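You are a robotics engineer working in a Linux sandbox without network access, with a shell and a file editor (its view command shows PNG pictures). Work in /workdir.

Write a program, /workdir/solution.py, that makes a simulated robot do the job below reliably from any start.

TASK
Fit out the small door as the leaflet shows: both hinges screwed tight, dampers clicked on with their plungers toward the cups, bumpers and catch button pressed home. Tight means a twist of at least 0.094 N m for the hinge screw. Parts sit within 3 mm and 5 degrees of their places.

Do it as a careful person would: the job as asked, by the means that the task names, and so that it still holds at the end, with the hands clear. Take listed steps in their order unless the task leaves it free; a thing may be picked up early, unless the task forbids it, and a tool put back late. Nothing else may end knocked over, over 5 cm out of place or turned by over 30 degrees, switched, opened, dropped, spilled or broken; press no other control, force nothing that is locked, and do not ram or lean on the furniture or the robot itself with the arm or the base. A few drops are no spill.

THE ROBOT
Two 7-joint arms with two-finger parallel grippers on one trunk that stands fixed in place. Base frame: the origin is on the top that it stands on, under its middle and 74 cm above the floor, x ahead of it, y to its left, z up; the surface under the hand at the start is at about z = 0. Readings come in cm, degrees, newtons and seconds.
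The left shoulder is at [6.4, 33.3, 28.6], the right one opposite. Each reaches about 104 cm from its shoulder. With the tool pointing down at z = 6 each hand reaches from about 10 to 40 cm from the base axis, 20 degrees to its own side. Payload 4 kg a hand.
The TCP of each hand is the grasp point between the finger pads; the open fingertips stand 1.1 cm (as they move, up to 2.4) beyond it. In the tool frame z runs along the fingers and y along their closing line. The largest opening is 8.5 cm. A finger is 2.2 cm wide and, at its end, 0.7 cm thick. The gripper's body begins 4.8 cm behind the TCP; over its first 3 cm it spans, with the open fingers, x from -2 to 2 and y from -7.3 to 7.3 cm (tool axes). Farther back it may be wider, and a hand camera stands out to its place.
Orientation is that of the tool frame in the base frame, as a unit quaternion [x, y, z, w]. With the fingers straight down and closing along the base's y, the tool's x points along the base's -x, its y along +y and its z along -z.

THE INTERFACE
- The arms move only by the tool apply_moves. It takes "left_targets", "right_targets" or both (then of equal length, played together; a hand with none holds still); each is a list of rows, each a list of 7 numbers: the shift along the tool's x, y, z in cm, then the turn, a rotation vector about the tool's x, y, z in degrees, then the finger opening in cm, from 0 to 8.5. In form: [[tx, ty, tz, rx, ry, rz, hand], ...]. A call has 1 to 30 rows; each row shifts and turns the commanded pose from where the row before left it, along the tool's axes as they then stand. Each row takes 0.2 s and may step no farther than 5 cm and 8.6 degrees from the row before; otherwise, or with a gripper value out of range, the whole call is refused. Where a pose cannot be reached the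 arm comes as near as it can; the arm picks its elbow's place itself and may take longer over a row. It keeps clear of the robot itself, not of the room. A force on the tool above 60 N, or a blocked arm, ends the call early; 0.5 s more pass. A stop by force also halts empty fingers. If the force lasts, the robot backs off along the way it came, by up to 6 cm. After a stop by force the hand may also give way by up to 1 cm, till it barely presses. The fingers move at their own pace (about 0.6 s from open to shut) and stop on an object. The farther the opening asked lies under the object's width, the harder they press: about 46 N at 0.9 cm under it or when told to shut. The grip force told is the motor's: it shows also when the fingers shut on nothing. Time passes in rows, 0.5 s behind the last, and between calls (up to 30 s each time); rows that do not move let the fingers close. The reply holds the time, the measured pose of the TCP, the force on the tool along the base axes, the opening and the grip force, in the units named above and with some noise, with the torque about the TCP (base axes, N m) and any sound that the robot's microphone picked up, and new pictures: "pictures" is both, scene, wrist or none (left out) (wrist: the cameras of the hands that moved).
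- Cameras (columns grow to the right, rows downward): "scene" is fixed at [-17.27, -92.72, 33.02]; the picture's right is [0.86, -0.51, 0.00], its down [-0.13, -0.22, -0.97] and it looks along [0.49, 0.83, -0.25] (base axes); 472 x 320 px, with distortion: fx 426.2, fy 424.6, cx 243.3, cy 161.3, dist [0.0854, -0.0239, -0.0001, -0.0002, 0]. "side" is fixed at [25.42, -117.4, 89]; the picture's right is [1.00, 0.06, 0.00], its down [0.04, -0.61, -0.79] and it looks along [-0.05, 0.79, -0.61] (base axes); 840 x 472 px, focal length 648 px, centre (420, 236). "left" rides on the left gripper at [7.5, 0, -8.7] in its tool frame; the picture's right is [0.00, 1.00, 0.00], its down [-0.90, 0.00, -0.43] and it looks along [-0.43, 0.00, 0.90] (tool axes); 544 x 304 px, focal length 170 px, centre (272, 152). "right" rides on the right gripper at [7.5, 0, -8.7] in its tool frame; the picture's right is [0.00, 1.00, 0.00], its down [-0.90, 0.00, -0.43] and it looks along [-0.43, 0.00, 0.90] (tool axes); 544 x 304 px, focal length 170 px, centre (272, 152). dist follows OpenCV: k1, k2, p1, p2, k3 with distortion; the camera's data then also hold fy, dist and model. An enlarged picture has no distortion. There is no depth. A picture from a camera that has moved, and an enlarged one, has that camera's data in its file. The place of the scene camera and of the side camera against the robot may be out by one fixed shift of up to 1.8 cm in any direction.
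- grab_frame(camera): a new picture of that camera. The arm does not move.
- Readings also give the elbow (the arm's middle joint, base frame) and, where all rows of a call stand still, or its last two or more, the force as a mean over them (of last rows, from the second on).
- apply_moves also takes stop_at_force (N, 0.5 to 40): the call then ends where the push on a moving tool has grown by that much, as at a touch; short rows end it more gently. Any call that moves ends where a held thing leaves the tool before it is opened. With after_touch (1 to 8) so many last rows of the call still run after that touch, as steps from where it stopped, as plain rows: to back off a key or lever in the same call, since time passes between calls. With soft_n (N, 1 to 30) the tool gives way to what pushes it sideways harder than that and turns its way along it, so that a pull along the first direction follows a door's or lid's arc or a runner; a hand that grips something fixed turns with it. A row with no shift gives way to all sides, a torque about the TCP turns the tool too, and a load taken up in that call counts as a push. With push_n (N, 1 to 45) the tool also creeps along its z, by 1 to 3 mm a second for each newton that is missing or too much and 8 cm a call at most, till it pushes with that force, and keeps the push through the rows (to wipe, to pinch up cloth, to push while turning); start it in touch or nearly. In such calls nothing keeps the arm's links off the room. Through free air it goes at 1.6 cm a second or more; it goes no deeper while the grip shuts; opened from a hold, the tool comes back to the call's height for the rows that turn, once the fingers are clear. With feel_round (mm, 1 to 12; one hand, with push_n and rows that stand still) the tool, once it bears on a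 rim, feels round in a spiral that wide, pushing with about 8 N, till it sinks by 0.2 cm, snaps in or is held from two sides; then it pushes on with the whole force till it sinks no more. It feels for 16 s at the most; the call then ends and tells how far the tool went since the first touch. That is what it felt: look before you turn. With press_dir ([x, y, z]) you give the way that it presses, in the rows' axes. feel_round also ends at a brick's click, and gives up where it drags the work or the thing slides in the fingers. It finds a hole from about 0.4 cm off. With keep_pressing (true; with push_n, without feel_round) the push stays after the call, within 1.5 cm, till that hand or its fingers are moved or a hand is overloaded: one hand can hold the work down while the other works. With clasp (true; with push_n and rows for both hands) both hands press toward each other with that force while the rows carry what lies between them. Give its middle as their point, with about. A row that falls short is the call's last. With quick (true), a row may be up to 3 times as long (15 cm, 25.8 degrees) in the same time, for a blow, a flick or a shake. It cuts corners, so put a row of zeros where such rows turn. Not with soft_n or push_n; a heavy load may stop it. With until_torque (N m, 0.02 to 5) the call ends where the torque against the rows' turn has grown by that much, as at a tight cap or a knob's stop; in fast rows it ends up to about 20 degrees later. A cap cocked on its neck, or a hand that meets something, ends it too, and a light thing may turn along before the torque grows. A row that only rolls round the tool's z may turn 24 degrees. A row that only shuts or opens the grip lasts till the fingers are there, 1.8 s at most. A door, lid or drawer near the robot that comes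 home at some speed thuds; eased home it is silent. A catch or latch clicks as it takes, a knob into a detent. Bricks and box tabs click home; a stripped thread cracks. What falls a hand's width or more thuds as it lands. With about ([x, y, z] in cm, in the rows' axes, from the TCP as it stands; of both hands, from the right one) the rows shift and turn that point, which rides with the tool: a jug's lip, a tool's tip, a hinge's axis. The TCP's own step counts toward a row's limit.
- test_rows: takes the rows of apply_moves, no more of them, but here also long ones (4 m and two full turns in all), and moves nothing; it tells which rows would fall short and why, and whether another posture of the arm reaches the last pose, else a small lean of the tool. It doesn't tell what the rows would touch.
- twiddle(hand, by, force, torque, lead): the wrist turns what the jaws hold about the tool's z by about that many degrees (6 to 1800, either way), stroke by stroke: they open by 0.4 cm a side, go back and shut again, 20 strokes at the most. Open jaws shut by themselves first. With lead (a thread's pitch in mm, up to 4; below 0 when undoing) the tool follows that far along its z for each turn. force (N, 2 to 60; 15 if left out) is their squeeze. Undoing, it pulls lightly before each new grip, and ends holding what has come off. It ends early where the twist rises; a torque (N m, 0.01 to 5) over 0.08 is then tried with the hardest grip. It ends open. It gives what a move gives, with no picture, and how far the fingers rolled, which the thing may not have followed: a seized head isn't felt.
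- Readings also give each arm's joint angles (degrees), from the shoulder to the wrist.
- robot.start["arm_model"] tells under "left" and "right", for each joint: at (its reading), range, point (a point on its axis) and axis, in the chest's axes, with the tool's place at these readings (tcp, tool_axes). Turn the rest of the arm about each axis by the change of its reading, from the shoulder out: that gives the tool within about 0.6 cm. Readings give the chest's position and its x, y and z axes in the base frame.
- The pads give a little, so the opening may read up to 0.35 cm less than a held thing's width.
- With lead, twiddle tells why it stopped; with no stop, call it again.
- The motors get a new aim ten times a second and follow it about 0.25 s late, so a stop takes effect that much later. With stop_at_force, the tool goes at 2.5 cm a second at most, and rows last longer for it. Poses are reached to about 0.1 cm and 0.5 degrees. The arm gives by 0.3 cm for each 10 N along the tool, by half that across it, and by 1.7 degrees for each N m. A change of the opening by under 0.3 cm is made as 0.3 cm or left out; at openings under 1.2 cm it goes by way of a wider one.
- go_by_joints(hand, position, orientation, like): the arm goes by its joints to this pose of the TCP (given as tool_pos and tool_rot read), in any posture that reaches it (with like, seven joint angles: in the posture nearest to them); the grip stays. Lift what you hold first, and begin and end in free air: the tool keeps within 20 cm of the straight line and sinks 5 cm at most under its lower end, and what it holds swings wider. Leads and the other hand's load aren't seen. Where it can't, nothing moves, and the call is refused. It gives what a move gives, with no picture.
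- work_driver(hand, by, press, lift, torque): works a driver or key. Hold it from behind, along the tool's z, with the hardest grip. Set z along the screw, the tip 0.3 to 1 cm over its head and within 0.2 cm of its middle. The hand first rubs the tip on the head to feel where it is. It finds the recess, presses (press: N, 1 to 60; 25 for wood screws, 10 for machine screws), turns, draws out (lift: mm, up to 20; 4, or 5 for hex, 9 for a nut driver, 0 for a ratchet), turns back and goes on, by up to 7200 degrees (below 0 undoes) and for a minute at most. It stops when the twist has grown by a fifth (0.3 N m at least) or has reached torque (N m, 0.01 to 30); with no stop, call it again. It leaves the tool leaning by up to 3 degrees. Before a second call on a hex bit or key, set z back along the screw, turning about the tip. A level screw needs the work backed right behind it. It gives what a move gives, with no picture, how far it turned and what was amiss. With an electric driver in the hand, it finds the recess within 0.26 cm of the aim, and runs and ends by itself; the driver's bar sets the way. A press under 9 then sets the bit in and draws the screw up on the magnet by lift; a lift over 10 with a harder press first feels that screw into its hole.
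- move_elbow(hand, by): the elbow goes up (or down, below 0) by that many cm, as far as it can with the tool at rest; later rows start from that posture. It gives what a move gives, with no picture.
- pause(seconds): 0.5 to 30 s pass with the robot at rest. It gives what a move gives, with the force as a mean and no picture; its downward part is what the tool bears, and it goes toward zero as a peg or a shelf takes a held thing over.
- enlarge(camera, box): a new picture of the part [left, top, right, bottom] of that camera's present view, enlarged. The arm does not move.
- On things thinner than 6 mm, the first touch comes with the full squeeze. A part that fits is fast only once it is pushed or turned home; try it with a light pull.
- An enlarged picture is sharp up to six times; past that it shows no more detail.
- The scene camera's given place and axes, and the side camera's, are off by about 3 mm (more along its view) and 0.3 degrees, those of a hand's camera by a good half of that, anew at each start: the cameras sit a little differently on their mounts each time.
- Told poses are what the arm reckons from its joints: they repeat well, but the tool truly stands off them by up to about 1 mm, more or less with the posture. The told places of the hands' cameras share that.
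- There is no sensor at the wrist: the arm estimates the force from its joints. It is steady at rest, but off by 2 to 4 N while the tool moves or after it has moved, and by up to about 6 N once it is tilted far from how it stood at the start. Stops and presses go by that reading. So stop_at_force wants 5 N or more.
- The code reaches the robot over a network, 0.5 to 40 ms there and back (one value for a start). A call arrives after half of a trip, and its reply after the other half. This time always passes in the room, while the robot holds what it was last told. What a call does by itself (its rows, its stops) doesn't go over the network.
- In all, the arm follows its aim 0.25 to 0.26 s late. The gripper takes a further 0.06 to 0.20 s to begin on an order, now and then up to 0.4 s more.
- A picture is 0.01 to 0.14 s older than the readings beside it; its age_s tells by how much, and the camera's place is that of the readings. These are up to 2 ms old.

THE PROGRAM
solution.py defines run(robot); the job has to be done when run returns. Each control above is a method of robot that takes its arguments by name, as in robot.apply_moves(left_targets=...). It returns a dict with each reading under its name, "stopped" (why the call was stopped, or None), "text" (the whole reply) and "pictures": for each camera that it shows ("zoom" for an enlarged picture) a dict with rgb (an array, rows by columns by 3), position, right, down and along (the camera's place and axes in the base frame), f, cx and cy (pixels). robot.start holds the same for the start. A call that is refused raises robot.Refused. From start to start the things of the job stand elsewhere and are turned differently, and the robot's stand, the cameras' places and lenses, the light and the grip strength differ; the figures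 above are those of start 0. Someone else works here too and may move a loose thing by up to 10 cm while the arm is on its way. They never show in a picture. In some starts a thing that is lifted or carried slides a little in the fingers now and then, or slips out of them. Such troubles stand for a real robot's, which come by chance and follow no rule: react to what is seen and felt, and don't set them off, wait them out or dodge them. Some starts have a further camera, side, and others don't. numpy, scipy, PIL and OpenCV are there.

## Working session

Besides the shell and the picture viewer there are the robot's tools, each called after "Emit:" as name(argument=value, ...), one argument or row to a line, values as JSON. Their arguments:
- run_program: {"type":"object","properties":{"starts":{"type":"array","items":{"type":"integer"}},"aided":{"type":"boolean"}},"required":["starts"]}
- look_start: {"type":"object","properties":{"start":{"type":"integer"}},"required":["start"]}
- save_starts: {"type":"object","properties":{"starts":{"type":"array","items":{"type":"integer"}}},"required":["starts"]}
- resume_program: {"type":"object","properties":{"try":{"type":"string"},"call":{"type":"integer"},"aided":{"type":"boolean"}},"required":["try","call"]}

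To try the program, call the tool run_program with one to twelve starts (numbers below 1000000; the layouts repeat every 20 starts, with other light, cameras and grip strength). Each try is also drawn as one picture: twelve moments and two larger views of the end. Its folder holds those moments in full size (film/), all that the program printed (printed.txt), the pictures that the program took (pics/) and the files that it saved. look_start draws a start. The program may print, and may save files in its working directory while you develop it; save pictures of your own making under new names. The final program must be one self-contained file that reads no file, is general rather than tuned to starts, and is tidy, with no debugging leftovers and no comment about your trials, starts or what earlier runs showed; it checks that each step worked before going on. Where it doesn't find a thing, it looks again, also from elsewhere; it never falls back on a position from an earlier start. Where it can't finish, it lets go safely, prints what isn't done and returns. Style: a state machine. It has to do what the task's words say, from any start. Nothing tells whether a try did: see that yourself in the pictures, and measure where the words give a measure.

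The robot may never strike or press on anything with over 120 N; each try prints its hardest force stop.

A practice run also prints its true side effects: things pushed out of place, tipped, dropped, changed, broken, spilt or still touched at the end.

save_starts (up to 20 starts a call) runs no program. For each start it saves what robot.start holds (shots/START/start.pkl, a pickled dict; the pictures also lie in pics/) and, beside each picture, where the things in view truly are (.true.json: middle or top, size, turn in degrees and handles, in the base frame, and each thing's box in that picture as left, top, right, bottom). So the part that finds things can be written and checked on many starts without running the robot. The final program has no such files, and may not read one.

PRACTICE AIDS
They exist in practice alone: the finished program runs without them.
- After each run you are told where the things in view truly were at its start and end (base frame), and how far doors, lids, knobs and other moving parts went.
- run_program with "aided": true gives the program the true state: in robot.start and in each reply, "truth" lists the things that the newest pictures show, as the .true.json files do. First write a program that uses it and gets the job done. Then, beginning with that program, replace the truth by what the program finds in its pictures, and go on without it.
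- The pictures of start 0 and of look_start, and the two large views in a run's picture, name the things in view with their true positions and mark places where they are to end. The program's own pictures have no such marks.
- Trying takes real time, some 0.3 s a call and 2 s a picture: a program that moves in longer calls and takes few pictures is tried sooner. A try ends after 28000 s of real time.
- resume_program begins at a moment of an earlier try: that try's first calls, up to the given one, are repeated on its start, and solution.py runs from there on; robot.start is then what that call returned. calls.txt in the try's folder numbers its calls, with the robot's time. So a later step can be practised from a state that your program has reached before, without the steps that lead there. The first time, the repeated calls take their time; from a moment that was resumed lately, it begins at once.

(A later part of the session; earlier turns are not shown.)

```bash
cd /workdir; cat src/j_track.py src/f_fit.py; cat tools/lg tools/lq tools/off.py
```

```text
# ----------------------------------------------------------------------------- keeping track of loose things

LARGE_STOCK = Counter({"hinge": 2, "damper": 2})
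SMALL_STOCK = Counter({SCREW.name: 4, BUMPER.name: 2, BUTTON.name: 1})


class Finder(Bench):
    """Finds the loose things, and finds them again when they are not where they were."""

    def known(self, name):
        return [thing for thing in self.room.loose if thing.name == name]

    def lacking(self, stock):
        """How many things of a stock are neither fitted nor in a hand nor known to lie somewhere."""
        counted = Counter(thing.name for thing in self.room.loose + [hand.held for hand in self.hands if hand.held])
        return sum(max(0, count - counted[name] - len(self.room.named(f"fitted {name}"))) for name, count in stock.items())

    def under(self, point):
        return np.r_[point[:2], ground_at(point, self.room.grounds)]

    def closer(self, point, distance, margin, lean, unlike=None):
        """A close view of a point by whichever hand can get one."""
        hand = self.nearest_hand(point)
        return (hand.look_at(point, distance, margin, lean, unlike)
                or hand.other.look_at(point, distance, margin, lean, unlike))

    def inspect(self, point, stock):
        """Takes note of the thing of a stock that rests near a point, if there is one."""
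        identify, distance, margin = (identify_large, 24.0, 6.5) if stock is LARGE_STOCK else (identify_small, 21.0, 2.6)
        first = self.closer(point + 0.4 * UP, distance, margin, 10.0)
        second = first and self.closer(point + 0.4 * UP, distance, margin, 45.0, first)
        thing = first and identify([view for view in (first, second) if view], point, self.room)
        if thing:
            self.room.loose[:] = [other for other in self.room.loose if np.linalg.norm(other.pose.pos - thing.pose.pos) > 0.7]
            self.room.loose.append(thing)

    def strays(self, view, middle, stock):
        """The points in a view where an unknown thing of a stock may rest, the likeliest first."""
        room, scale = self.room, view.scale(middle)
        least, usual, most = (1.5, 12.0, 80.0) if stock is LARGE_STOCK else (0.2, 1.3, 7.0)
        found = blobs(view, unlike_ground(view, scale, room.grounds, room.fittings + room.loose), scale, room.grounds)
        found.sort(key=lambda blob: 0.03 * np.linalg.norm(blob[0] - middle) - min(1.0, blob[1] / usual))
        return [point for point, area in found if least < area < most and np.linalg.norm(point - middle) < 20.0]

    def sweep(self, place, stock, blanks):
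        """Looks down on a place and inspects what shows there; what has twice been a blank is left out."""
        view, earlier = self.nearest_hand(place).look_at(place, 35.0, 17.0, density=16.0), len(blanks)

        def fresh(point):
            repeats = [k for k, blank in enumerate(blanks) if np.linalg.norm(point - blank) < 1.0]
            return len(repeats) < 2 and all(k < earlier for k in repeats)

        while view and (lacking := self.lacking(stock)):
            point = next(filter(fresh, self.strays(view, place, stock)), None)
            if point is None:
                return
            self.inspect(point, stock)
            if self.lacking(stock) >= lacking:
                blanks.append(point)

    def find(self, stock, near):
        """Looks for what is lacking of a stock, first round a place and then all over the table."""
        places = [self.under(near + (x, y, 0.0)) for x in range(-48, 49, 12) for y in range(-112, 113, 14)]
        places = [place for place in places if 6.0 < place[0] < 54.0 and abs(place[1] + 6.0) < 60.0]
        places.sort(key=lambda place: -np.linalg.norm(place - near))
        blanks = []
        while self.lacking(stock):
            if not places:
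                raise Failed(f"{self.lacking(stock)} of the parts ({', '.join(stock)}) not found")
            self.sweep(places.pop(), stock, blanks)

    def find_door_again(self, hand):
        door = self.things["door"].pose
        known = [body for body in self.room.fittings if body not in self.room.named("fitted")]
        for lean in (0.0, 20.0):
            view = hand.look_at(door.pos, 42.0, 26.0, lean, density=10.0)
            pose = view and fit_door(view, door, known)
            if pose:
                return self.place_door(pose)
        raise Failed("the door is not to be found")


# ----------------------------------------------------------------------------- fitting shapes to pictures

def ramp(values, low, high):
    """-1 at low and beyond, 1 at high and beyond."""
    return np.clip((2.0 * values - low - high) / (high - low), -1.0, 1.0).astype(np.float32)


def blur(image, sigma):
    return cv2.GaussianBlur(image, (0, 0), max(sigma, 0.3))


def match(plan, evidence, solid, poses, band=0.0):
    """Slides a shape's outline over a plan of evidence (1: thing, -1: no thing, 0: unknown), for
    each of some poses. Gives (evidence inside less that in a band round it, in cm2, pose), best first."""
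    found = []
    for pose in poses:
        inside = np.float32(plan.cover(Body(solid, pose).blocks))
        pattern = 2.0 * inside - cv2.dilate(inside, disc(band / plan.step)) if band else inside
        left, top, width, tall = cv2.boundingRect(np.uint8(pattern != 0))
        if width:
            scores = cv2.filter2D(evidence, -1, pattern[top:top + tall, left:left + width],
                                  borderType=cv2.BORDER_CONSTANT)
            _, score, _, (column, row) = cv2.minMaxLoc(scores)
            shift = plan.step * np.array([column - width // 2 - left, row - tall // 2 - top, 0.0])
            found.append((score * plan.step ** 2, pose.shifted(shift)))
    return sorted(found, key=lambda entry: -entry[0])


HIDDEN = 0.25             # what a hidden edge counts in a fit


class Sight:
    """A view for a fit: what is evidence of the thing in it, and which bodies may hide the thing."""

    def __init__(self, view, evidence=None, hiders=(), edge_weight=1.0):
        self.view, self.hiders, self.edge_weight = view, [*view.hand, *hiders], edge_weight
        self.faint = 0.04 if evidence is None else 0.1      # the contrast at which an edge counts half
        self.layers = np.dstack([view.tones[..., :2], view.tones[..., 0] * 0.0 if evidence is None else evidence])

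    def probe(self, solid, pose, reach, pitch):
        """The shape's edge points, the directions across them, and how much the
        picture looks like an edge when each is shifted across, by pitch after pitch up to reach."""
        view, eye = self.view, self.view.camera.pos
        points, tangents, across, side = solid.edges(pose.local(eye))
        world, outward = pose.at(points), across @ pose.rot.T
        pixels = view.pixels(world)
        seen = np.all((pixels > 2) & (pixels < np.array(view.rgb.shape[1::-1]) - 3), axis=1)
        for body in self.hiders:
            for offset in (-0.05, 0.05):
                seen &= ~body.hides(eye, world + offset * outward)
        shifts = pitch * np.arange(-int(reach / pitch) - 1, int(reach / pitch) + 2)
        table = np.full((len(points), len(shifts)), HIDDEN, np.float32)
        if not seen.any():
            return points, outward, table
        world, pixels = world[seen], pixels[seen]
        normal = (view.pixels(world + 0.01 * outward[seen]) - pixels) / 0.01
        along = (view.pixels(world + 0.01 * tangents[seen] @ pose.rot.T) - pixels) / 0.01
        lines = pixels[:, None] + normal[:, None] * shifts[:, None]
        profiles = sum(cv2.remap(self.layers, np.float32(lines + s * solid.step * along[:, None]), None,
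                                 cv2.INTER_LINEAR, borderMode=cv2.BORDER_REPLICATE) for s in (-0.4, -0.13, 0.13, 0.4)) / 4
        sigma = max(0.9 / view.scale(world[0]), 0.018) / pitch
        slopes = 2.5 * sigma * ndimage.gaussian_filter1d(profiles[..., :2], sigma, axis=1, order=1)
        strength = slopes[..., 0] ** 2 + slopes[..., 1] ** 2
        peak = ndimage.maximum_filter1d(strength, 2 * int(2.5 * sigma) + 1, axis=1)
        edge = (strength / (peak + 1e-9)) ** 2 * strength / (strength + self.faint ** 2)
        wide = max(sigma, 0.05 / pitch, 0.2 * reach / pitch)
        step = -1.25 * wide * ndimage.gaussian_filter1d(profiles[..., 2], wide, axis=1, order=1)
        table[seen] = self.edge_weight * edge + side[seen, None] * step
        return points, outward, table

    def share(self, solid, pose):
        """How much of a shape's edges is not hidden."""
        return np.mean(np.ptp(self.probe(solid, pose, 0.1, 0.02)[2], axis=1) > 0)


def fit(solid, place, spread, sights, pull=0.0):
    """The pose place(x) at which a shape's edges lie best on those in the pictures, and how well they do.
    Each x is sought within its spread round 0, to which it is drawn by pull."""
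    spread, chance = np.array(spread, float), np.random.default_rng(0)
    x, score = np.zeros(len(spread)), 0.0
    for share in (1.0, 0.4, 0.2, 0.08):
        pose = place(x)
        moved = [place(x + 0.01 * share * spread * one) for one in np.eye(len(x))]
        sweep = np.sqrt(sum(np.max(np.sum((m.at(solid.corners) - pose.at(solid.corners)) ** 2, 1)) for m in moved)) / 0.01
        pitch = max(0.7 / max(sight.view.scale(pose.pos) for sight in sights), 0.012, sweep / 70)
        reach = sweep + 8 * pitch
        points, outward, table = (np.vstack(column) for column in
                                  zip(*(sight.probe(solid, pose, reach, pitch) for sight in sights)))
        if np.count_nonzero(np.ptp(table, axis=1)) < 8:
            return pose, 0.0
        gains = np.array([np.sum((m.at(points) - pose.at(points)) * outward, 1) for m in moved]) / (0.01 * pitch)
        middle, rows = table.shape[1] // 2, table.shape[1] * np.arange(len(points))
        best, width = np.zeros(len(x)), np.full(len(x), 0.55)
        for count in (150 * len(x), 200, 150, 100):
            smooth = ndimage.gaussian_filter1d(table, max(0.5, 0.12 * np.median(np.abs(gains.T) @ width)), axis=1).ravel()
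            trials = np.clip(best + width * chance.standard_normal((count, len(x))), -1.0, 1.0)
            trials[0] = best
            where = np.clip(trials @ gains + middle, 0, 2 * middle - 1.001)
            index, part = where.astype(int) + rows, where % 1.0
            scores = np.mean(smooth[index] * (1 - part) + smooth[index + 1] * part, axis=1)
            order = np.argsort(pull * np.sum((x / spread + share * trials) ** 2, 1) - scores)
            best, width, score = trials[order[:3]].mean(0), 0.3 * width + 0.5 * trials[order[:12]].std(0), scores[order[0]]
        x = x + share * spread * best
    return place(x), float(score)


CLEAR, FAINT = 0.26, 0.09      # the clarity from which on a large and a small shape are taken to be there


def clarity(solid, pose, sights):
    """How much more the pictures look like edges at a shape's visible edges than beside them."""
    table = np.vstack([sight.probe(solid, pose, 0.35, 0.015)[2] for sight in sights])
    table = ndimage.maximum_filter1d(table[np.ptp(table, axis=1) > 0], 5, axis=1)
    return float(table[:, table.shape[1] // 2].mean() - table.mean()) if len(table) > 15 else 0.0


def slide(pose):
    """Poses shifted by x[0], x[1] and turned by x[2] on the level."""
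    return lambda x: pose.nudged((x[0], x[1], 0.0), (0.0, 0.0, x[2]))


def standing_out(view, body):
    """Evidence of a thing that is seen against a plain background."""
    scale = view.scale(body.pose.pos)
    around = view.cover(body.blocks, 0.6 * scale) & ~view.cover(body.blocks, 0.3 * scale) & view.unhidden
    tones = blur(view.tones[..., :2], 0.012 * scale)
    unlike = np.linalg.norm(tones - np.median(tones[around] if around.any() else tones[0], axis=0), axis=2)
    return ramp(cv2.morphologyEx(unlike, cv2.MORPH_CLOSE, disc(0.03 * scale)), 0.04, 0.14)


def fit_held(solid, grasp, views, spread, touch=None):
    """The tool's pose in the frame of a thing that it holds, and how well that fits the views. The thing
    may have shifted and turned between the pads. Touch is a tool pose at which its lowest point is
    at height 0; with that, the views have to show it against a plain background."""
    hold = grasp.tool.inverse()
    pivot = hold.at(grasp.point)

    def place(x):
        rot = from_vector(x[3:])
        pose = Pose(pivot + x[:3] + rot @ (hold.pos - pivot), rot @ hold.rot)
        if touch:
            pose = pose.shifted(-(touch @ pose).at(solid.corners)[:, 2].min() * UP @ touch.rot)
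        return pose

    views = [view.of_load() for view in views]
    sights = [Sight(view, touch and standing_out(view, Body(solid, hold))) for view in views]
    pitches = (0.0, -9.0, 9.0, -22.0, 22.0) if touch else (0.0,)
    fits = [fit(solid, lambda x, by=pitch: place(x + (0, 0, 0, 0, by, 0)), spread, sights, 0.01) for pitch in pitches]
    pose, _ = max(fits, key=lambda entry: entry[1] + clarity(solid, entry[0], sights)
                  - 0.003 * np.linalg.norm(to_vector(entry[0].rot @ hold.rot.T)))
    return pose.inverse(), clarity(solid, pose, sights)
#!/bin/sh
# lg RUN FROM TO : log lines between two call numbers
awk -v a=${2:-0} -v b=${3:-99999} '{n=substr($1,2)+0; if (n>=a && n<=b) print}' /workdir/runs/$1/log.txt | grep -v " way \|REFUSED\|find_hinges\|find_dampers" | sed 's/ (\. \. [^()]*)//; s/  */ /g; s/ cpu [0-9]*//' | cut -c1-${W:-170}
#!/bin/sh
# compact log
W=${W:-170} /workdir/tools/lg "$@" | sed 's/ | (.*//; s/^\[\([0-9]*\) [0-9]*s\]/\1/; s/ (v[0-9]* v[0-9]*)//; s/((v[0-9]* v[0-9]*) /(/; s/t0\.0//g' | awk '$2=="feel" {printf "f%s ", $NF; next} /identify_.*None/ {printf "none%s,%s ", $5,$6; next} /STATE FIND|lifted gap|heard|push [0-9]|= sink/ {next} /= tug/ {printf "tug%s ", $NF; next} {print}'
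# offline: all sources + checkpoints + saved views
import glob, os, sys
os.makedirs('/tmp/offwork',exist_ok=True); os.chdir('/tmp/offwork')
exec(open('/tmp/h1.py').read().replace("exec(open('/workdir/tools/lv.py').read())", open('/workdir/tools/lv.py').read().replace('[a-h]_*.py','[a-z]_*.py')))
exec(open('/workdir/tools/dbg.py').read())
def log(*a):
    if VERBOSE[0]: print(*a)
VERBOSE=[False]
def R(run): return run if run.startswith('/') else glob.glob('/workdir/runs/'+run)[0]
def ck(run, call):
    fs=sorted(glob.glob(R(run)+'/ck_*.pkl')); f=[f for f in fs if int(f[-8:-4])<=call][-1]
    return restore(None, f)
def W(run, n):
    v=V(R(run), f'v{n:04d}'); v.name=f'v{n:04d}'; return v
fit_held=_fh
```

```bash
cd /workdir; W=150 tools/lq 038_start91 | grep -n "STATE\|FAIL\|TROUBLE" | cut -c1-150 | sed -n '1,400p' | grep -v "STATE CHOOSE" | tail -60
```

```text
1:0 STATE SURVEY None
14:198 STATE PICK hinge 1
18:215 STATE FIT hinge 1
21:245 STATE PICK hinge 2
25:260 STATE FIT hinge 2
28:289 STATE PICK screw 1
32:306 STATE FIT screw 1
35:fNone fNone tugFalse fNone fNone f0.25 tugTrue 356 STATE PICK screw 2
39:376 STATE SET_DOWN screw 2
40:f-0.03 393 STATE SEEK screw 2
42:404 STATE PICK screw 2
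46:425 STATE PASS_OVER screw 2
49:449 STATE FIT screw 2
52:f-0.01 f0.37 tugTrue 486 STATE PICK screw 3
56:506 STATE SET_DOWN screw 3
57:f-0.05 520 STATE SEEK screw 3
59:531 STATE PICK screw 3
63:547 STATE PASS_OVER screw 3
66:572 STATE FIT screw 3
69:f-0.00 fNone tugFalse f-0.02 fNone fNone tugFalse f0.25 f-0.01 f-0.02 fNone tugFalse f-0.02 fNone f0.17 tugTrue 662 STATE PICK screw 4
72:670 TROUBLE the screw is not where it was
73:670 STATE SEEK screw 4
76:703 STATE PICK screw 4
80:709 TROUBLE the left arm finds no way
81:709 STATE RETREAT screw 4
82:709 STATE PICK screw 4
86:712 TROUBLE the left arm finds no way
87:712 STATE RETREAT screw 4
88:712 STATE PICK screw 4
91:718 TROUBLE the left hand met something
92:718 STATE PICK screw 4
96:721 TROUBLE the left arm finds no way
97:721 STATE RETREAT screw 4
98:723 STATE PICK screw 4
101:729 TROUBLE the left hand met something
102:729 STATE PICK screw 4
106:732 TROUBLE the left arm finds no way
107:732 STATE RETREAT screw 4
108:734 STATE PICK screw 4
111:740 TROUBLE the right hand met something
112:740 STATE PICK screw 4
115:748 TROUBLE the left hand met something
116:748 STATE PICK screw 4
119:754 TROUBLE the left hand met something
120:754 STATE PICK screw 4
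123:763 TROUBLE the right hand met something
124:763 STATE PICK screw 4
127:771 TROUBLE the left hand met something
```

```bash
cd /workdir; cat src/i_room.py
```

```text
# ----------------------------------------------------------------------------- keeping clear

TABLE = Solid([(span(150.0), span(150.0), (-10.0, 0.0))], step=100.0)
UNKNOWN = Solid([((12.0, 80.0), span(80.0), (0.0, 27.0))], step=100.0)
COLUMN = Solid([(span(4.8), span(2.0), (0.0, 33.0)), (span(2.0), span(4.8), (0.0, 33.0))], step=100.0)
POLE = Solid([(span(4.5), span(4.5), (0.0, 90.0)), (span(6.6), span(6.6), (0.0, 6.0))], step=100.0)
DRIVER_ZONE = Solid([(span(2.15), span(2.15), (-13.4, 0.0)), (span(3.8), span(0.5), (-12.3, -11.3)),
                     (span(1.0), span(1.0), (-15.6, -13.4))], step=100.0)
HAND_DRIVER_ZONE = Solid([(span(1.8), span(1.8), (-12.6, 0.2))], step=100.0)
DRIVER_IN_HAND = Solid([(span(2.1), span(2.1), (-13.4, 0.0)), (span(4.3), span(0.6), (-12.5, -11.0)),
                        (span(0.9), span(0.9), (-17.0, -13.4)), (span(0.3), span(0.3), (-DRIVER_LENGTH, -17.0))], step=100.0)
WRIST = Solid([(span(a * radius), span(b * radius), zs) for radius, zs in ((4.1, (-10.5, -7.0)), (4.6, (-35.0, -10.5)))
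               for a, b in ((1.0, 0.41), (0.41, 1.0), (0.74, 0.74))]
              + [((3.8, 10.4), span(2.2), (-12.5, -8.1)), ((4.6, 7.5), span(4.6), (-21.0, -14.0))], step=100.0)
TOUCHING = -0.12          # the room to spare where a pad just touches something


def boxes_of(bodies):
    """The middles, axes and half sizes of the boxes round the blocks of some bodies."""
    return (np.vstack([body.pose.at(body.solid.middles) for body in bodies]),
            np.vstack([[body.pose.rot] * len(body.solid.middles) for body in bodies]),
            np.vstack([body.solid.halves for body in bodies]))


def limbs(starts, ends, radius):
    """Boxes round the links of an arm."""
    along = unit(ends - starts)
    side = unit(np.cross(along, (0.01, 0.0, 1.0)))
    halves = np.full(starts.shape, radius)
    halves[:, 0] += np.linalg.norm(ends - starts, axis=1) / 2
    return (starts + ends) / 2, np.stack([along, side, np.cross(along, side)], axis=2), halves


def gaps(ours, theirs, enough):
    """For each of our boxes, the gap to the nearest of theirs, exact only where it is less than enough."""
    offset = theirs[0][None] - ours[0][:, None]
    outside = np.abs(np.einsum("nmi,mij->nmj", offset, theirs[1])) - theirs[2]
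    near, other = np.nonzero(outside.max(2) - np.linalg.norm(ours[2], axis=1)[:, None] < enough)
    a, b = ours[1][near].transpose(0, 2, 1), theirs[1][other].transpose(0, 2, 1)
    axes = np.concatenate([a, b, unit(np.cross(a[:, :, None], b[:, None] + 1e-4).reshape(-1, 9, 3))], axis=1)
    apart = (np.abs(axes @ offset[near, other, :, None]) - np.abs(axes @ ours[1][near]) @ ours[2][near, :, None]
             - np.abs(axes @ theirs[1][other]) @ theirs[2][other, :, None])
    least = np.full(len(ours[0]), float(enough))
    np.minimum.at(least, near, apart.max(axis=(1, 2), initial=-np.inf))
    return least


class Room:
    """What is known of the things on the table."""

    def __init__(self, shoulders):
        self.fixed = [Body(TABLE, Pose(np.zeros(3))), Body(POLE, Pose(np.zeros(3)))]
        self.fixed += [Body(COLUMN, Pose(np.r_[at[:2], 0.0], rot_z(yaw))) for at in shoulders for yaw in (0, 45)]
        self.things = {}
        self.loose = []

    def named(self, *beginnings):
        return [body for name, body in self.things.items() if name.startswith(beginnings)]

    @property
    def grounds(self):
        return self.named("door", "screw board", "hinge board")

    @property
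    def fittings(self):
        """All but the grounds and the loose things."""
        return self.fixed[1:] + [body for body in self.things.values() if body not in self.grounds]

    def forget(self, thing):
        self.loose[:] = [other for other in self.loose if other is not thing]
        for name in [name for name, other in self.things.items() if other is thing]:
            del self.things[name]

    def bodies(self, but=()):
        return [body for body in self.fixed + list(self.things.values()) + self.loose if body not in but]


def hover(pose):
    """Where the tool waits, and looks, before it comes down to a pose."""
    return pose.backed(2.0).raised(1.3)


class Hand(Arm):
    """An arm that plans its ways round the things in the room, and uses its camera."""

    def __init__(self, robot, name):
        super().__init__(robot, name)
        self.eye = Eye(self)
        self.room = self.other = self.held = self.grasp = None
        self.trail = []       # the poses that it last came by
        self.side = np.sign(self.kin.shoulder[1])
        self.home = Pose([26.0, 56.0 * self.side, 33.0], aim(180.0 + 45.0 * self.side))
        self.hub = Pose([32.0, 14.0 * self.side, 36.0], aim(180.0))

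    @property
    def load(self):
        """What the hand holds, in the tool frame."""
        return self.held and Body(self.held.whole, self.grasp.tool.inverse())

    def check_load(self):
        if self.held and self.gap < max(0.2, self.grasp.width - 0.8):
            thing, self.held, self.grasp = self.held, None, None
            raise Lost(thing, self.pose.pos, "slipped out of the fingers")

    def outline(self, poses, gap, load):
        """The boxes round the hand, its load and its forearm at some poses, and the gap each should keep."""
        pos, rot = np.array([pose.pos for pose in poses]), np.array([pose.rot for pose in poses])
        own = [Body(fingers(round(gap, 1)), Pose(np.zeros(3))), Body(WRIST, Pose(np.zeros(3)))]
        middles, axes, halves = boxes_of(own + ([load] if load else []))
        _, wrist, elbow = self.kin.posture(poses)
        hand = (pos[:, None] + middles @ rot.transpose(0, 2, 1), rot[:, None] @ axes, np.tile(halves, (len(pos), 1, 1)))
        boxes = [np.concatenate([part, limb[:, None]], axis=1) for part, limb in zip(hand, limbs(wrist, elbow, 4.6))]
        margins = np.r_[0.02 + 0.035 * np.abs(2.4 - middles[:, 2]), 1.5]
        return [part.reshape(-1, *part.shape[2:]) for part in boxes], margins

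    def spare(self, poses, gap=None, load=None, but=(), alone=False):
        """How much room the hand has to spare at each of some poses, up to 2 cm; if alone,
        once the other hand is parked."""
        other = self.other
        elbow = other.kin.posture([other.home])[2] if alone else other.reading("elbow")[None]
        things = [boxes_of(self.room.bodies(but)), limbs(other.kin.shoulder[None], elbow, 5.0),
                  other.outline([other.home if alone else other.goal], other.gap, other.load)[0]]
        boxes, margins = self.outline(poses, self.opening if gap is None else gap, load)
        least = gaps(boxes, [np.concatenate(column) for column in zip(*things)], 4.0)
        return np.minimum((least.reshape(len(poses), -1) - margins).min(1), 2.0)

    def access(self, poses, gap, ground, but=()):
        """The room to spare beside the hand as it comes down to each of some poses over a ground
        of some height; -1 where it can't."""
        spare = np.full(len(poses), -1.0)
        under = [body for body in [self.room.fixed[0]] + self.room.grounds if body.pose.pos[2] < ground + 0.1]
        fine = np.nonzero(self.kin.reaches(poses) & self.kin.reaches([hover(pose) for pose in poses]))[0]
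        if len(fine):
            fine = fine[self.spare([poses[k].raised(0.2) for k in fine], gap, None, but, True) > TOUCHING]
        if len(fine):
            path = [step for k in fine for step in (poses[k], poses[k].raised(1.0), hover(poses[k]))]
            spare[fine] = self.spare(path, gap, None, [*but, *under], True).reshape(-1, 3).min(1)
        return spare

    def view_cost(self, pose, points):
        """How badly the camera sees some points from a tool pose."""
        eye = pose.at(CAMERA.pos)
        hidden = np.any([body.hides(eye, points) for body in self.room.fittings + self.room.grounds], axis=0).mean()
        return 6.0 * hidden + 0.06 * max(0.0, np.linalg.norm(swing(UP, eye - points.mean(0))) - 30.0)

    def strain(self, poses):
        """How near to their limits some poses take the joints; 100 where they are out of easy reach."""
        joints = self.kin.posture(poses)[0]
        strain = np.sum((joints[..., 3:] / (141.0, 163.0, 110.0, 163.0)) ** 4, axis=-1) + [[0.0], [0.5]]
        return np.where(self.kin.reaches(poses), np.where(self.kin.easy(joints), strain, 100.0).min(0), 100.0)

    def effort(self, a, b):
        return np.linalg.norm(b.pos - a.pos) / 4.0 + np.linalg.norm(to_vector(b.rot @ a.rot.T)) / 8.0

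    def leg(self, a, b, joints, flipped, spares, loose):
        """The poses from a to b (none where both are high enough to go by the joints) and the joints
        at the end; None where the way is barred. It needs some room to spare at each end, and
        unless loose, the elbow has to stay up."""
        long_load = self.load is not None and self.load.solid is DRIVER_IN_HAND
        if min(a.pos[2], b.pos[2]) > 29.0 and not long_load:
            postures = self.kin.posture([b])[0][:, 0][::-1 if flipped else 1]
            easy = postures[self.kin.easy(postures)]
            if self.kin.reaches([b])[0] and (easy[0, 5] * joints[5] > 0.0 or min(a.pos[2], b.pos[2]) > 35.0):
                return [], easy[0]
        leg = None if flipped else self.kin.lead(joints, a, b, loose)
        if leg is None or (abs(leg[1][2]) > max(40.0, abs(joints[2]) + 10.0) and not (long_load or loose)):
            return None
        close = [pose for p, q in zip([a] + leg[0], leg[0]) for pose in between(p, q, 0, 2.0, 4.0)]
        away = np.linalg.norm([[pose.pos - end.pos for end in (a, b)] for pose in close], axis=2)
        wanted = np.where(away < 9.0, spares, np.maximum(spares, 0.3)).min(1)
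        return leg if np.all(self.spare(close, max(self.opening, self.gap), self.load) > wanted) else None

    def way_to(self, goal, loose):
        """The legs (poses, joints at the end, end) that lead to a goal through free air, or None."""
        nodes = [self.goal, goal, self.hub]
        for end in nodes[:2]:
            upright = aim(lean_and_yaw(end.rot)[1])
            nodes += [Pose(np.r_[end.pos[:2], height], upright) for height in (20.0, 31.0, 44.0)]
            nodes += [end.raised(5.0), end.raised(13.0), end.backed(9.0).raised(1.0),
                      end.raised(max(30.0 - end.pos[2], 2.0))]
        nodes += self.trail * loose + [end.raised(max(36.0 - end.pos[2], 3.0)) for end in nodes[:2]]
        wanted = np.full(len(nodes), 0.2 if loose else 0.8)
        wanted[:2] = np.minimum(self.spare(nodes[:2], max(self.opening, self.gap), self.load) - 0.15, wanted[:2])
        queue, done, count = [(0.0, 0, 0.0, 0, 0, [], self.joints)], set(), 0
        while queue and wanted[1] > TOUCHING - 0.3:
            _, _, cost, last, index, legs, joints = heapq.heappop(queue)
            if index in done:
                continue
            if index != last:
                leg = self.leg(nodes[last], nodes[index], joints, index == len(nodes) - 1, wanted[[last, index]], loose)
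                if leg is None or (index == 1 and not self.kin.comfortable(leg[1])):
                    continue
                legs, joints = legs + [(*leg, nodes[index])], leg[1]
            if index == 1:
                return legs
            done.add(index)
            for k in set(range(len(nodes))) - done:
                total, count = cost + 2.0 + self.effort(nodes[index], nodes[k]), count + 1
                heapq.heappush(queue, (total + self.effort(nodes[k], goal), count, total, index, k, legs, joints))
        return None

    def travel(self, goal, loose=False):
        """Goes to a goal; tells whether there was a way."""
        if self.effort(self.goal, goal) < 0.2:
            return self.line(goal)
        self.raise_elbow()
        legs = self.way_to(goal, loose)
        if legs:
            self.trail = (self.trail + [self.goal] + [end for _, _, end in legs[:-1]])[-5:]
        for by_rows, stage in groupby(legs or [], key=lambda leg: bool(leg[0])):
            stage = list(stage)
            poses = [pose for leg in stage for pose in leg[0]]
            if not by_rows:
                _, joints, end = stage[-1]
                arrived = self.swing_to(end, joints) or (
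                    self.swing_to(self.hub, self.kin.posture([self.hub])[0][0, 0]) and self.swing_to(end, joints))
                self.check_load()
                if not arrived:
                    return False
            elif not self.would_reach(poses):
                return False
            elif not (self.fly(poses) or (self.off(poses[-1])[0] < 2.0 and self.line(poses[-1]))):
                self.check_load()
                raise Stuck(f"the {self.name} arm was held up on its way")
        return legs is not None

    def go(self, goal):
        if not (self.travel(goal) or self.travel(goal, True)):
            raise Stuck(f"the {self.name} arm finds no way")

    def move(self, goal, stride=0.5):
        """A short straight move close to things."""
        if not self.line(goal, stride, stop_at_force=12.0):
            raise Failed(f"the {self.name} hand met something")

    def park(self):
        if self.off(self.home)[0] > 2.0:
            self.go(self.home)

    def stations(self, point, distance, lean=0.0, unlike=None):
        """Poses to see a point from, best first. The line of sight should lean so much from
        the vertical, and differ from that of an earlier view."""
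        poses = [Eye.station(point, distance + more, aim(yaw, pitch), above) for yaw in range(0, 360, 30)
                 for pitch, above in ((0, 22), (0, 5), (-20, 22), (-45, 22), (20, 22), (20, 5)) for more in (0, 7, 16)]
        poses = [pose for pose, fine in zip(poses, self.kin.reaches(poses)) if fine]
        poses = [pose for pose, spare in zip(poses, self.spare(poses) if poses else ()) if spare > 1.0]
        around = point + np.vstack([ring(0.0, 0.0, 0.0, 0.7, 6)[0], 0.5 * UP])
        hiders = self.room.fittings + self.room.grounds
        options = []
        for pose, strain in zip(poses, self.strain(poses) if poses else ()):
            eye = pose.at(CAMERA.pos)
            line = unit(eye - point)
            cost = 3.0 * strain + 0.5 * self.effort(self.goal, pose) + 0.4 * abs(np.degrees(np.arccos(line[2])) - lean)
            cost += 0.9 * (np.linalg.norm(eye - point) - distance) + 1.5 * max(0.0, 10.0 - pose.pos[0])
            cost += 8.0 * np.any([body.hides(eye, around) for body in hiders], axis=0).sum()
            if unlike is not None:
                cost += 0.8 * max(0.0, 50.0 - np.linalg.norm(swing(line, unit(unlike.camera.pos - point))))
            options.append((cost, pose))
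        return [pose for cost, pose in sorted(options, key=lambda option: option[0]) if cost < 60.0]

    def look(self, points, margin=0.0, density=0.0):
        self.rest()
        return self.eye.look(points, margin, density)

    def peek(self, pose, points, heights):
        """Goes to a place above a pose from where neither hand nor load hides some points."""
        poses = [pose.raised(height).shifted(aside * level(way)) for height in heights
                 for aside, way in [(0.0, 0), *product((1.2, 2.5, 4.0, 6.0), range(0, 360, 45))]]
        own = [Body(fingers(round(self.gap, 1)), Pose(np.zeros(3)))] + ([self.load] if self.held else [])
        costs = 3.0 * np.maximum(0.6 - self.spare(poses, self.gap, self.load), 0.0) + 9.0 * ~self.kin.reaches(poses)
        for k, station in enumerate(poses):
            hidden = [body.hides(CAMERA.pos, station.local(points)) for body in own]
            hidden += [body.hides(station.at(CAMERA.pos), points) for body in self.room.fittings]
            costs[k] += 6.0 * np.any(hidden, axis=0).mean() + 0.1 * np.linalg.norm(station.pos - pose.pos)
        if not any(self.travel(poses[k], loose) for loose in (False, True) for k in np.argsort(costs)[:6]):
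            raise Stuck(f"the {self.name} arm finds no place to look from")

    def look_at(self, point, distance, margin, lean=0.0, unlike=None, density=0.0):
        """Goes where a point can be seen well, and looks; None where there is no such place."""
        self.other.park()
        for station in self.stations(np.asarray(point, float), distance, lean, unlike)[:8]:
            if self.travel(station):
                return self.look(point, margin, density)
        return None
```

```bash
cd /workdir; W=220 tools/lg 038_start91 660 775 | cut -c1-220 | head -70; cat /tmp/b4.py; cat tools/dbg.py | head -120
```

```text
[660 810s] feel right [22.51 -6.62 5.84] -> 0.17 | (4,3,-2;3) (-1,5,-10;0) (-3,1,-17;-3) (-8,1,2;2)
[660 810s] = tug (right) -> True
[662 812s] STATE PICK screw 4
[662 812s] > pick (left screw80@[ 13.73 -25.37 0.48]y55.9t80.0 Mw0.9c3.1) lean [-5. 9. 0.] yaw -150 spare [0.44]
[670 830s] = refit (screw80@[ 13.73 -25.37 0.48]y55.9t80.0 v0670 .) -> 0.18
[670 830s] TROUBLE the screw is not where it was
[670 830s] STATE SEEK screw 4
[682 856s] = identify_small ((v0678 v0682) [ 14.66 -25.18 0. ] .) -> None
[682 856s] STATE FIND screw 4
[695 868s] = identify_small ((v0691 v0695) [ 29.8 -23.47 0. ] .) -> catch button180@[ 30.28 -23.98 0.35]y-180.0t0.0
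[703 881s] = identify_small ((v0699 v0703) [ 12.72 -32.4 0. ] .) -> screw80@[ 12.74 -32.34 0.48]y75.3t80.0
[703 881s] STATE PICK screw 4
[703 881s] > pick (left screw80@[ 12.74 -32.34 0.48]y75.3t80.0 Mw1.8c2.7) lean [ 0. 20. -0.] yaw 180 spare [0.4]
[708 891s] SHORT [26.02 55.98 33.05] -> [ 13.81 -31.81 5.86] [ 0. 20. -0.] -180.0 [ -9.8 -1.8 38.7 103.6 1. 77.7 3.2] 24 left hand would fall short: row 24 (row 24: the arm would meet the robot's body; short by 1.3 cm an
[709 891s] SHORT [26.02 55.98 33.05] -> [ 13.81 -31.81 5.86] [ 0. 20. -0.] -180.0 [ -9.8 -1.8 38.7 103.6 1. 77.7 3.2] 24 left hand would fall short: row 24 (row 24: the arm would meet the robot's body; short by 1.3 cm an
[709 891s] TROUBLE the left arm finds no way
[709 891s] STATE RETREAT screw 4
[709 891s] STATE PICK screw 4
[709 891s] > pick (left screw80@[ 12.74 -32.34 0.48]y75.3t80.0 Mw1.8c2.7) lean [ 0. 20. -0.] yaw 180 spare [0.4]
[711 894s] SHORT [26.02 55.98 33.05] -> [ 13.81 -31.81 5.86] [ 0. 20. -0.] -180.0 [ -9.8 -1.8 38.7 103.6 1. 77.7 3.2] 24 left hand would fall short: row 24 (row 24: the arm would meet the robot's body; short by 1.3 cm an
[712 894s] SHORT [26.02 55.98 33.05] -> [ 13.81 -31.81 5.86] [ 0. 20. -0.] -180.0 [ -9.8 -1.8 38.7 103.6 1. 77.7 3.2] 24 left hand would fall short: row 24 (row 24: the arm would meet the robot's body; short by 1.3 cm an
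[712 894s] TROUBLE the left arm finds no way
[712 894s] STATE RETREAT screw 4
[712 894s] STATE PICK screw 4
[712 894s] > pick (left screw80@[ 12.74 -32.34 0.48]y75.3t80.0 Mw1.5c4.8) lean [-10. 17. 0.] yaw -150 spare [0.03]
[717 903s] = refit (screw80@[ 12.74 -32.34 0.48]y75.3t80.0 v0717 .) -> 0.88
[718 904s] TROUBLE the left hand met something
[718 904s] STATE PICK screw 4
[718 904s] > pick (left screw80@[ 12.65 -32.33 0.48]y74.9t80.0 Mw1.8c2.7) lean [ 0. 20. -0.] yaw 180 spare [0.31]
[720 907s] SHORT [ 13.92 -31.11 5.77] -> [ 13.72 -31.8 5.86] [ 0. 20. -0.] -180.0 [ 64.7 58. -19.8 66.5 -3.4 51.9 -102.7] 5 left hand would fall short: row 3, 5 (row 3: the arm would meet the robot's body; short by 0.2 c
[721 907s] SHORT [ 13.92 -31.11 5.77] -> [ 13.72 -31.8 5.86] [ 0. 20. -0.] -180.0 [ 64.7 58. -19.8 66.5 -3.4 51.9 -102.7] 5 left hand would fall short: row 3, 5 (row 3: the arm would meet the robot's body; short by 0.2 c
[721 907s] TROUBLE the left arm finds no way
[721 907s] STATE RETREAT screw 4
[723 913s] STATE PICK screw 4
[723 913s] > pick (left screw80@[ 12.65 -32.33 0.48]y74.9t80.0 Mw1.5c4.8) lean [-10. 17. 0.] yaw -150 spare [-0.04]
[728 923s] = refit (screw80@[ 12.65 -32.33 0.48]y74.9t80.0 v0728 .) -> 0.90
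[729 924s] TROUBLE the left hand met something
[729 924s] STATE PICK screw 4
[729 924s] > pick (left screw80@[ 12.65 -32.33 0.48]y75.0t80.0 Mw1.8c2.7) lean [ 0. 20. -0.] yaw 180 spare [0.31]
[731 926s] SHORT [ 13.96 -31.17 5.73] -> [ 13.72 -31.81 5.86] [ 0. 20. -0.] -179.99999999999997 [ 64.2 58.2 -20.5 66.4 -2.6 51.9 -103. ] 5 left hand would fall short: row 2, 5 (row 2: the arm would meet the robot's body;
[732 926s] SHORT [ 13.96 -31.17 5.73] -> [ 13.72 -31.81 5.86] [ 0. 20. -0.] -179.99999999999997 [ 64.2 58.2 -20.5 66.4 -2.6 51.9 -103. ] 5 left hand would fall short: row 2, 5 (row 2: the arm would meet the robot's body;
[732 926s] TROUBLE the left arm finds no way
[732 926s] STATE RETREAT screw 4
[734 932s] STATE PICK screw 4
[734 932s] > pick (right screw80@[ 12.65 -32.33 0.48]y75.0t80.0 Mw0.5c5.8) lean [20. 35. -0.] yaw 150 spare [-0.07]
[739 938s] = refit (screw80@[ 12.65 -32.33 0.48]y75.0t80.0 v0739 .) -> 0.53
[740 940s] TROUBLE the right hand met something
[740 940s] STATE PICK screw 4
[740 940s] > pick (left screw80@[ 12.76 -32.31 0.48]y73.1t80.0 Mw1.5c5.0) lean [-10. 17. 0.] yaw -150 spare [0.07]
[747 952s] = refit (screw80@[ 12.76 -32.31 0.48]y73.1t80.0 v0747 .) -> 0.89
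[748 953s] TROUBLE the left hand met something
[748 953s] STATE PICK screw 4
[748 953s] > pick (left screw80@[ 12.63 -32.34 0.48]y74.7t80.0 Mw1.7c3.0) lean [ 0. 20. -0.] yaw 180 spare [0.77]
[753 958s] = refit (screw80@[ 12.63 -32.34 0.48]y74.7t80.0 v0753 .) -> 0.76
[754 959s] TROUBLE the left hand met something
[754 959s] STATE PICK screw 4
[754 959s] > pick (right screw80@[ 12.65 -32.33 0.48]y75.3t80.0 Mw0.5c5.8) lean [20. 35. -0.] yaw 150 spare [-0.07]
[762 972s] = refit (screw80@[ 12.65 -32.33 0.48]y75.3t80.0 v0762 .) -> 0.57
[763 974s] TROUBLE the right hand met something
[763 974s] STATE PICK screw 4
[763 974s] > pick (left screw80@[ 12.76 -32.32 0.48]y73.0t80.0 Mw1.5c5.0) lean [-10. 17. 0.] yaw -150 spare [0.06]
[770 985s] = refit (screw80@[ 12.76 -32.32 0.48]y73.0t80.0 v0770 .) -> 0.93
[771 986s] TROUBLE the left hand met something
exec(open('/workdir/tools/off.py').read())
ims=[]
for a in sys.argv[1:]:
    run,ns=a.split(':')
    for n in ns.split(','):
        v=W(run,int(n)); ims.append(cv2.resize(np.clip(v.rgb,0,255).astype(np.uint8),None,fx=380/v.rgb.shape[0],fy=380/v.rgb.shape[0]))
cv2.imwrite('/workdir/view/a.png',np.hstack(ims)[...,::-1])


import pickle, time, io, os, traceback
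np.set_printoptions(precision=2, suppress=True, linewidth=170)
_log = open('log.txt','w')
def log(*a):
    print(f'[{CLOCK[0]} {CLOCK[1]:.0f}s]', *a, file=_log, flush=True)
CLOCK = [0, 0.0]; TRUTH = []; LAST = [None]
class Counted:
    def __init__(s, robot): s._r, s.start, s.Refused = robot, robot.start, robot.Refused; LAST[0] = robot.start
    def __getattr__(s, name):
        def call(**k):
            try: r = getattr(s._r, name)(**k)
            except s._r.Refused as e:
                log('  REFUSED', name, str(e)[:160]); raise
            CLOCK[0] += 1; CLOCK[1] = r.get('t', CLOCK[1]) or CLOCK[1]
            if 'left_tool_pos' in r: LAST[0] = r
            if r.get('truth'): TRUTH[:] = r['truth']
            if r.get('stopped'): log('   stopped', name, r['stopped'])
            for l in r['text'].split('\n'):
                if l.startswith('heard'): log('  ', l)
            return r
        return call
def save(name, pic):
    cv2.imwrite(name+'.png', pic['rgb'][..., ::-1])
def fixed_zoom(robot, cam, P, k, name):
    pic = robot.start['pictures'].get(cam) or robot.grab_frame(camera=cam)['pictures'][cam]
    H, W = pic['rgb'].shape[:2]
    d = np.asarray(P, float) - pic['position']; z = d @ pic['along']
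    u, v = pic['cx'] + pic['f']*(d @ pic['right'])/z, pic['cy'] + pic['f']*(d @ pic['down'])/z
    w, h = W/k, H/k
    l = float(np.clip(u-w/2, 0, W-w)); t = float(np.clip(v-h/2, 0, H-h))
    save(name, robot.enlarge(camera=cam, box=[l, t, l+w, t+h])['pictures']['zoom'])
def keep(name, view):
    cv2.imwrite(name+'.png', np.clip(view.rgb[..., ::-1]+0.5,0,255).astype(np.uint8)); pickle.dump({k: v for k, v in view.__dict__.items() if k in ('f','centre','gap','white')} | dict(told=(view.told.pos, view.told.rot), camera=(view.camera.pos, view.camera.rot), tool=(view.tool.pos, view.tool.rot), load=view.load and (_names()[id(view.load.solid)], view.load.pose.pos, view.load.pose.rot)), open(name+'.pkl', 'wb'))
def say(A, tag):
    r = A.reply; extra = [l for l in r['text'].split('\n') if not any(l.startswith(k) for k in ('t:', 'chest', 'left_', 'right_', 'left joints', 'right joints', 'truth'))]
    log(tag, A.pose.pos, 'F', A.force, 'gap', A.gap, [e[:110] for e in extra] or '')

# checkpoints: constants and classes are stored by name
_G = globals()
def _names():
    return {id(v): k for k, v in _G.items() if isinstance(v, (Solid, Peg, type)) and getattr(v, '__module__', '') == _G['__name__']} | {id(getattr(p, a)): f'{n}.{a}' for n, p in (('SCREW', SCREW), ('BUMPER', BUMPER), ('BUTTON', BUTTON)) for a in ('solid', 'cap')}
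def checkpoint(B, name):
    names = _names()
    class P(pickle.Pickler):
        def persistent_id(s, o): return 'robot' if isinstance(o, Counted) else names.get(id(o))
        def reducer_override(s, o):
            if isinstance(o, State): return (getattr, (State, o.name))
            if type(o).__module__ == _G['__name__'] and not isinstance(o, type): return (object.__new__, (type(o),), o.__dict__)
            return NotImplemented
    for h in B.hands: h.reply = {k: v for k, v in h.reply.items() if k != 'pictures'}
    with open(f'ck_{name}.pkl', 'wb') as f: P(f).dump((B, list(CLOCK)))
    with open('ck.txt', 'a') as f: print(name, CLOCK[1], *LAST[0]['left_tool_pos'], *LAST[0]['right_tool_pos'], file=f)
def restore(robot, path):
    class U(pickle.Unpickler):
        def persistent_load(s, k): return robot if k == 'robot' else eval(k, _G)
    B, CLOCK[:] = U(open(path, 'rb')).load()
    return B

_wr = Arm.would_reach
def _would(self, poses):
    some = [poses[round(k)] for k in np.linspace(0, len(poses) - 1, min(len(poses), 30))]
    t = self.robot.test_rows(**{f"{self.name}_targets": self.rows(some)})["text"]
    if 'short' in t: log('  SHORT', self.goal.pos, '->', poses[-1].pos, *lean_and_yaw(poses[-1].rot), self.joints, len(poses), t[:200])
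    return 'short' not in t
Arm.would_reach = _would
_wt = Hand.way_to
def _way(self, goal, loose=False):
    t=time.process_time(); p=_wt(self, goal, loose); t=time.process_time()-t
    if p is None or t>1.5: log('  way', self.name, self.goal.pos, '->', goal.pos, lean_and_yaw(goal.rot)[0], round(lean_and_yaw(goal.rot)[1]), p and len(p), f'{t:.1f}s')
    return p
Hand.way_to = _way
_pl = Arm.play
def _play(self, poses, **o):
    g0 = self.goal
    ok = _pl(self, poses, **o)
    if not ok and not o: log('  HELD', self.name, g0.pos, '->', poses[-1].pos, 'at', self.pose.pos, np.array(self.off(poses[-1])), self.reply['stopped'], self.joints, self.force)
    return ok
Arm.play = _play
_lk = Eye.look
def _look(self, *a, **k):
    v = _lk(self, *a, **k); v.name = f'v{CLOCK[0]:04d}'; keep(v.name, v); return v
Eye.look = _look

def _short(x):
    if isinstance(x, Pose): return f'{x.pos}y{x.yaw:.1f}t{np.linalg.norm(swing(UP, x.rot[:,2])):.1f}'
    if isinstance(x, (float, np.floating)): return f'{x:.2f}'
    if isinstance(x, (tuple, list)): return "" if len(x) > 4 and isinstance(x[0], Body) else "(" + " ".join(_short(y) for y in x) + ")"
    if isinstance(x, Part): return f'{x.name}{x.tilt:.0f}@{_short(x.pose)}'
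    if isinstance(x, Loose): return f'{x.name}@{_short(x.pose)}'
    if isinstance(x, Hand): return x.name
    if isinstance(x, Place): return x.label
    if isinstance(x, View): return getattr(x, 'name', 'view')
    if isinstance(x, Grasp): return f"{'FPM'[x.use]}w{x.width:.1f}c{x.cost:.1f}"
    if isinstance(x, (np.ndarray, bool, np.bool_, int, str, type(None))): return str(x)
    return '.'
def trace(owner, name, args=True, pre=False):
    f = owner[name] if isinstance(owner, dict) else getattr(owner, name)
    def g(*a, **k):
        shown = _short(a[0 if isinstance(owner, dict) or owner is Arm or issubclass(owner, Loose) else 1:]) if args else ''
        if pre: log(' >', name, shown)
        r = f(*a, **k)
        if not pre: log(' =', name, shown, '->', _short(r))
        return r
    if isinstance(owner, dict): owner[name] = g
    else: setattr(owner, name, g)
def true_near(p, reach=4.0):
    t = [t for t in TRUTH if 'size' in t and np.linalg.norm(np.array(t['centre']) - p) < reach and 'door' not in t['name']]
    return '; '.join(f"{x['name'][:9]} {x['centre']} {x['yaw']} {x['tilt']}" for x in t)
for _c in (Large, Part, Driver): trace(_c, 'refit')
for _n in ('fit_seated_hinge', 'fit_offered', 'fit_standing', 'fit_door', 'identify_small', 'identify_large'): trace(_G, _n)
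trace(Arm, 'press')
_fh = fit_held
def fit_held(solid, grasp, views, spread, touch=None):
    tool, score = _fh(solid, grasp, views, spread, touch)
    a, b = grasp.tool.inverse(), tool.inverse()
    log(' = held', _short(views), 'shift', b.at(grasp.point) - a.at(grasp.point), 'turn', to_vector(b.rot @ a.rot.T), f'score {score:.2f}')
    pickle.dump(dict(solid=_names()[id(solid)], tool=(grasp.tool.pos, grasp.tool.rot), point=grasp.point, views=[v.name for v in views], spread=spread, touch=touch and (touch.pos, touch.rot), out=(tool.pos, tool.rot)), open(f'held{CLOCK[0]:04d}.pkl', 'wb'))
    return tool, score
```

```bash
cd /workdir; python3 /tmp/b4.py 038_start91:670,717,753,739; W=250 tools/lg 038_start91 712 760 | grep -v SHORT | head -30; grep -n "stopped" runs/038_start91/log.txt | tail -12 | cut -c1-200; sed -n '1,40p' runs/038_start91/printed.txt | cut -c1-200
```

```text
[712 894s] TROUBLE the left arm finds no way
[712 894s] STATE RETREAT screw 4
[712 894s] STATE PICK screw 4
[712 894s] > pick (left screw80@[ 12.74 -32.34 0.48]y75.3t80.0 Mw1.5c4.8) lean [-10. 17. 0.] yaw -150 spare [0.03]
[717 903s] = refit (screw80@[ 12.74 -32.34 0.48]y75.3t80.0 v0717 .) -> 0.88
[718 904s] TROUBLE the left hand met something
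[718 904s] STATE PICK screw 4
[718 904s] > pick (left screw80@[ 12.65 -32.33 0.48]y74.9t80.0 Mw1.8c2.7) lean [ 0. 20. -0.] yaw 180 spare [0.31]
[721 907s] TROUBLE the left arm finds no way
[721 907s] STATE RETREAT screw 4
[723 913s] STATE PICK screw 4
[723 913s] > pick (left screw80@[ 12.65 -32.33 0.48]y74.9t80.0 Mw1.5c4.8) lean [-10. 17. 0.] yaw -150 spare [-0.04]
[728 923s] = refit (screw80@[ 12.65 -32.33 0.48]y74.9t80.0 v0728 .) -> 0.90
[729 924s] TROUBLE the left hand met something
[729 924s] STATE PICK screw 4
[729 924s] > pick (left screw80@[ 12.65 -32.33 0.48]y75.0t80.0 Mw1.8c2.7) lean [ 0. 20. -0.] yaw 180 spare [0.31]
[732 926s] TROUBLE the left arm finds no way
[732 926s] STATE RETREAT screw 4
[734 932s] STATE PICK screw 4
[734 932s] > pick (right screw80@[ 12.65 -32.33 0.48]y75.0t80.0 Mw0.5c5.8) lean [20. 35. -0.] yaw 150 spare [-0.07]
[739 938s] = refit (screw80@[ 12.65 -32.33 0.48]y75.0t80.0 v0739 .) -> 0.53
[740 940s] TROUBLE the right hand met something
[740 940s] STATE PICK screw 4
[740 940s] > pick (left screw80@[ 12.76 -32.31 0.48]y73.1t80.0 Mw1.5c5.0) lean [-10. 17. 0.] yaw -150 spare [0.07]
[747 952s] = refit (screw80@[ 12.76 -32.31 0.48]y73.1t80.0 v0747 .) -> 0.89
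[748 953s] TROUBLE the left hand met something
[748 953s] STATE PICK screw 4
[748 953s] > pick (left screw80@[ 12.63 -32.34 0.48]y74.7t80.0 Mw1.7c3.0) lean [ 0. 20. -0.] yaw 180 spare [0.77]
[753 958s] = refit (screw80@[ 12.63 -32.34 0.48]y74.7t80.0 v0753 .) -> 0.76
[754 959s] TROUBLE the left hand met something
pick: the screw is not where it was
pick: the left arm finds no way
pick: the left arm finds no way
pick: the left hand met something
pick: the left arm finds no way
pick: the left hand met something
pick: the left arm finds no way
pick: the right hand met something
pick: the left hand met something
pick: the left hand met something
pick: the right hand met something
pick: the left hand met something
Not done: screw 4, screw 1, screw 2, screw 3, damper 1, damper 2, bumper 1, bumper 2, catch button 1
```

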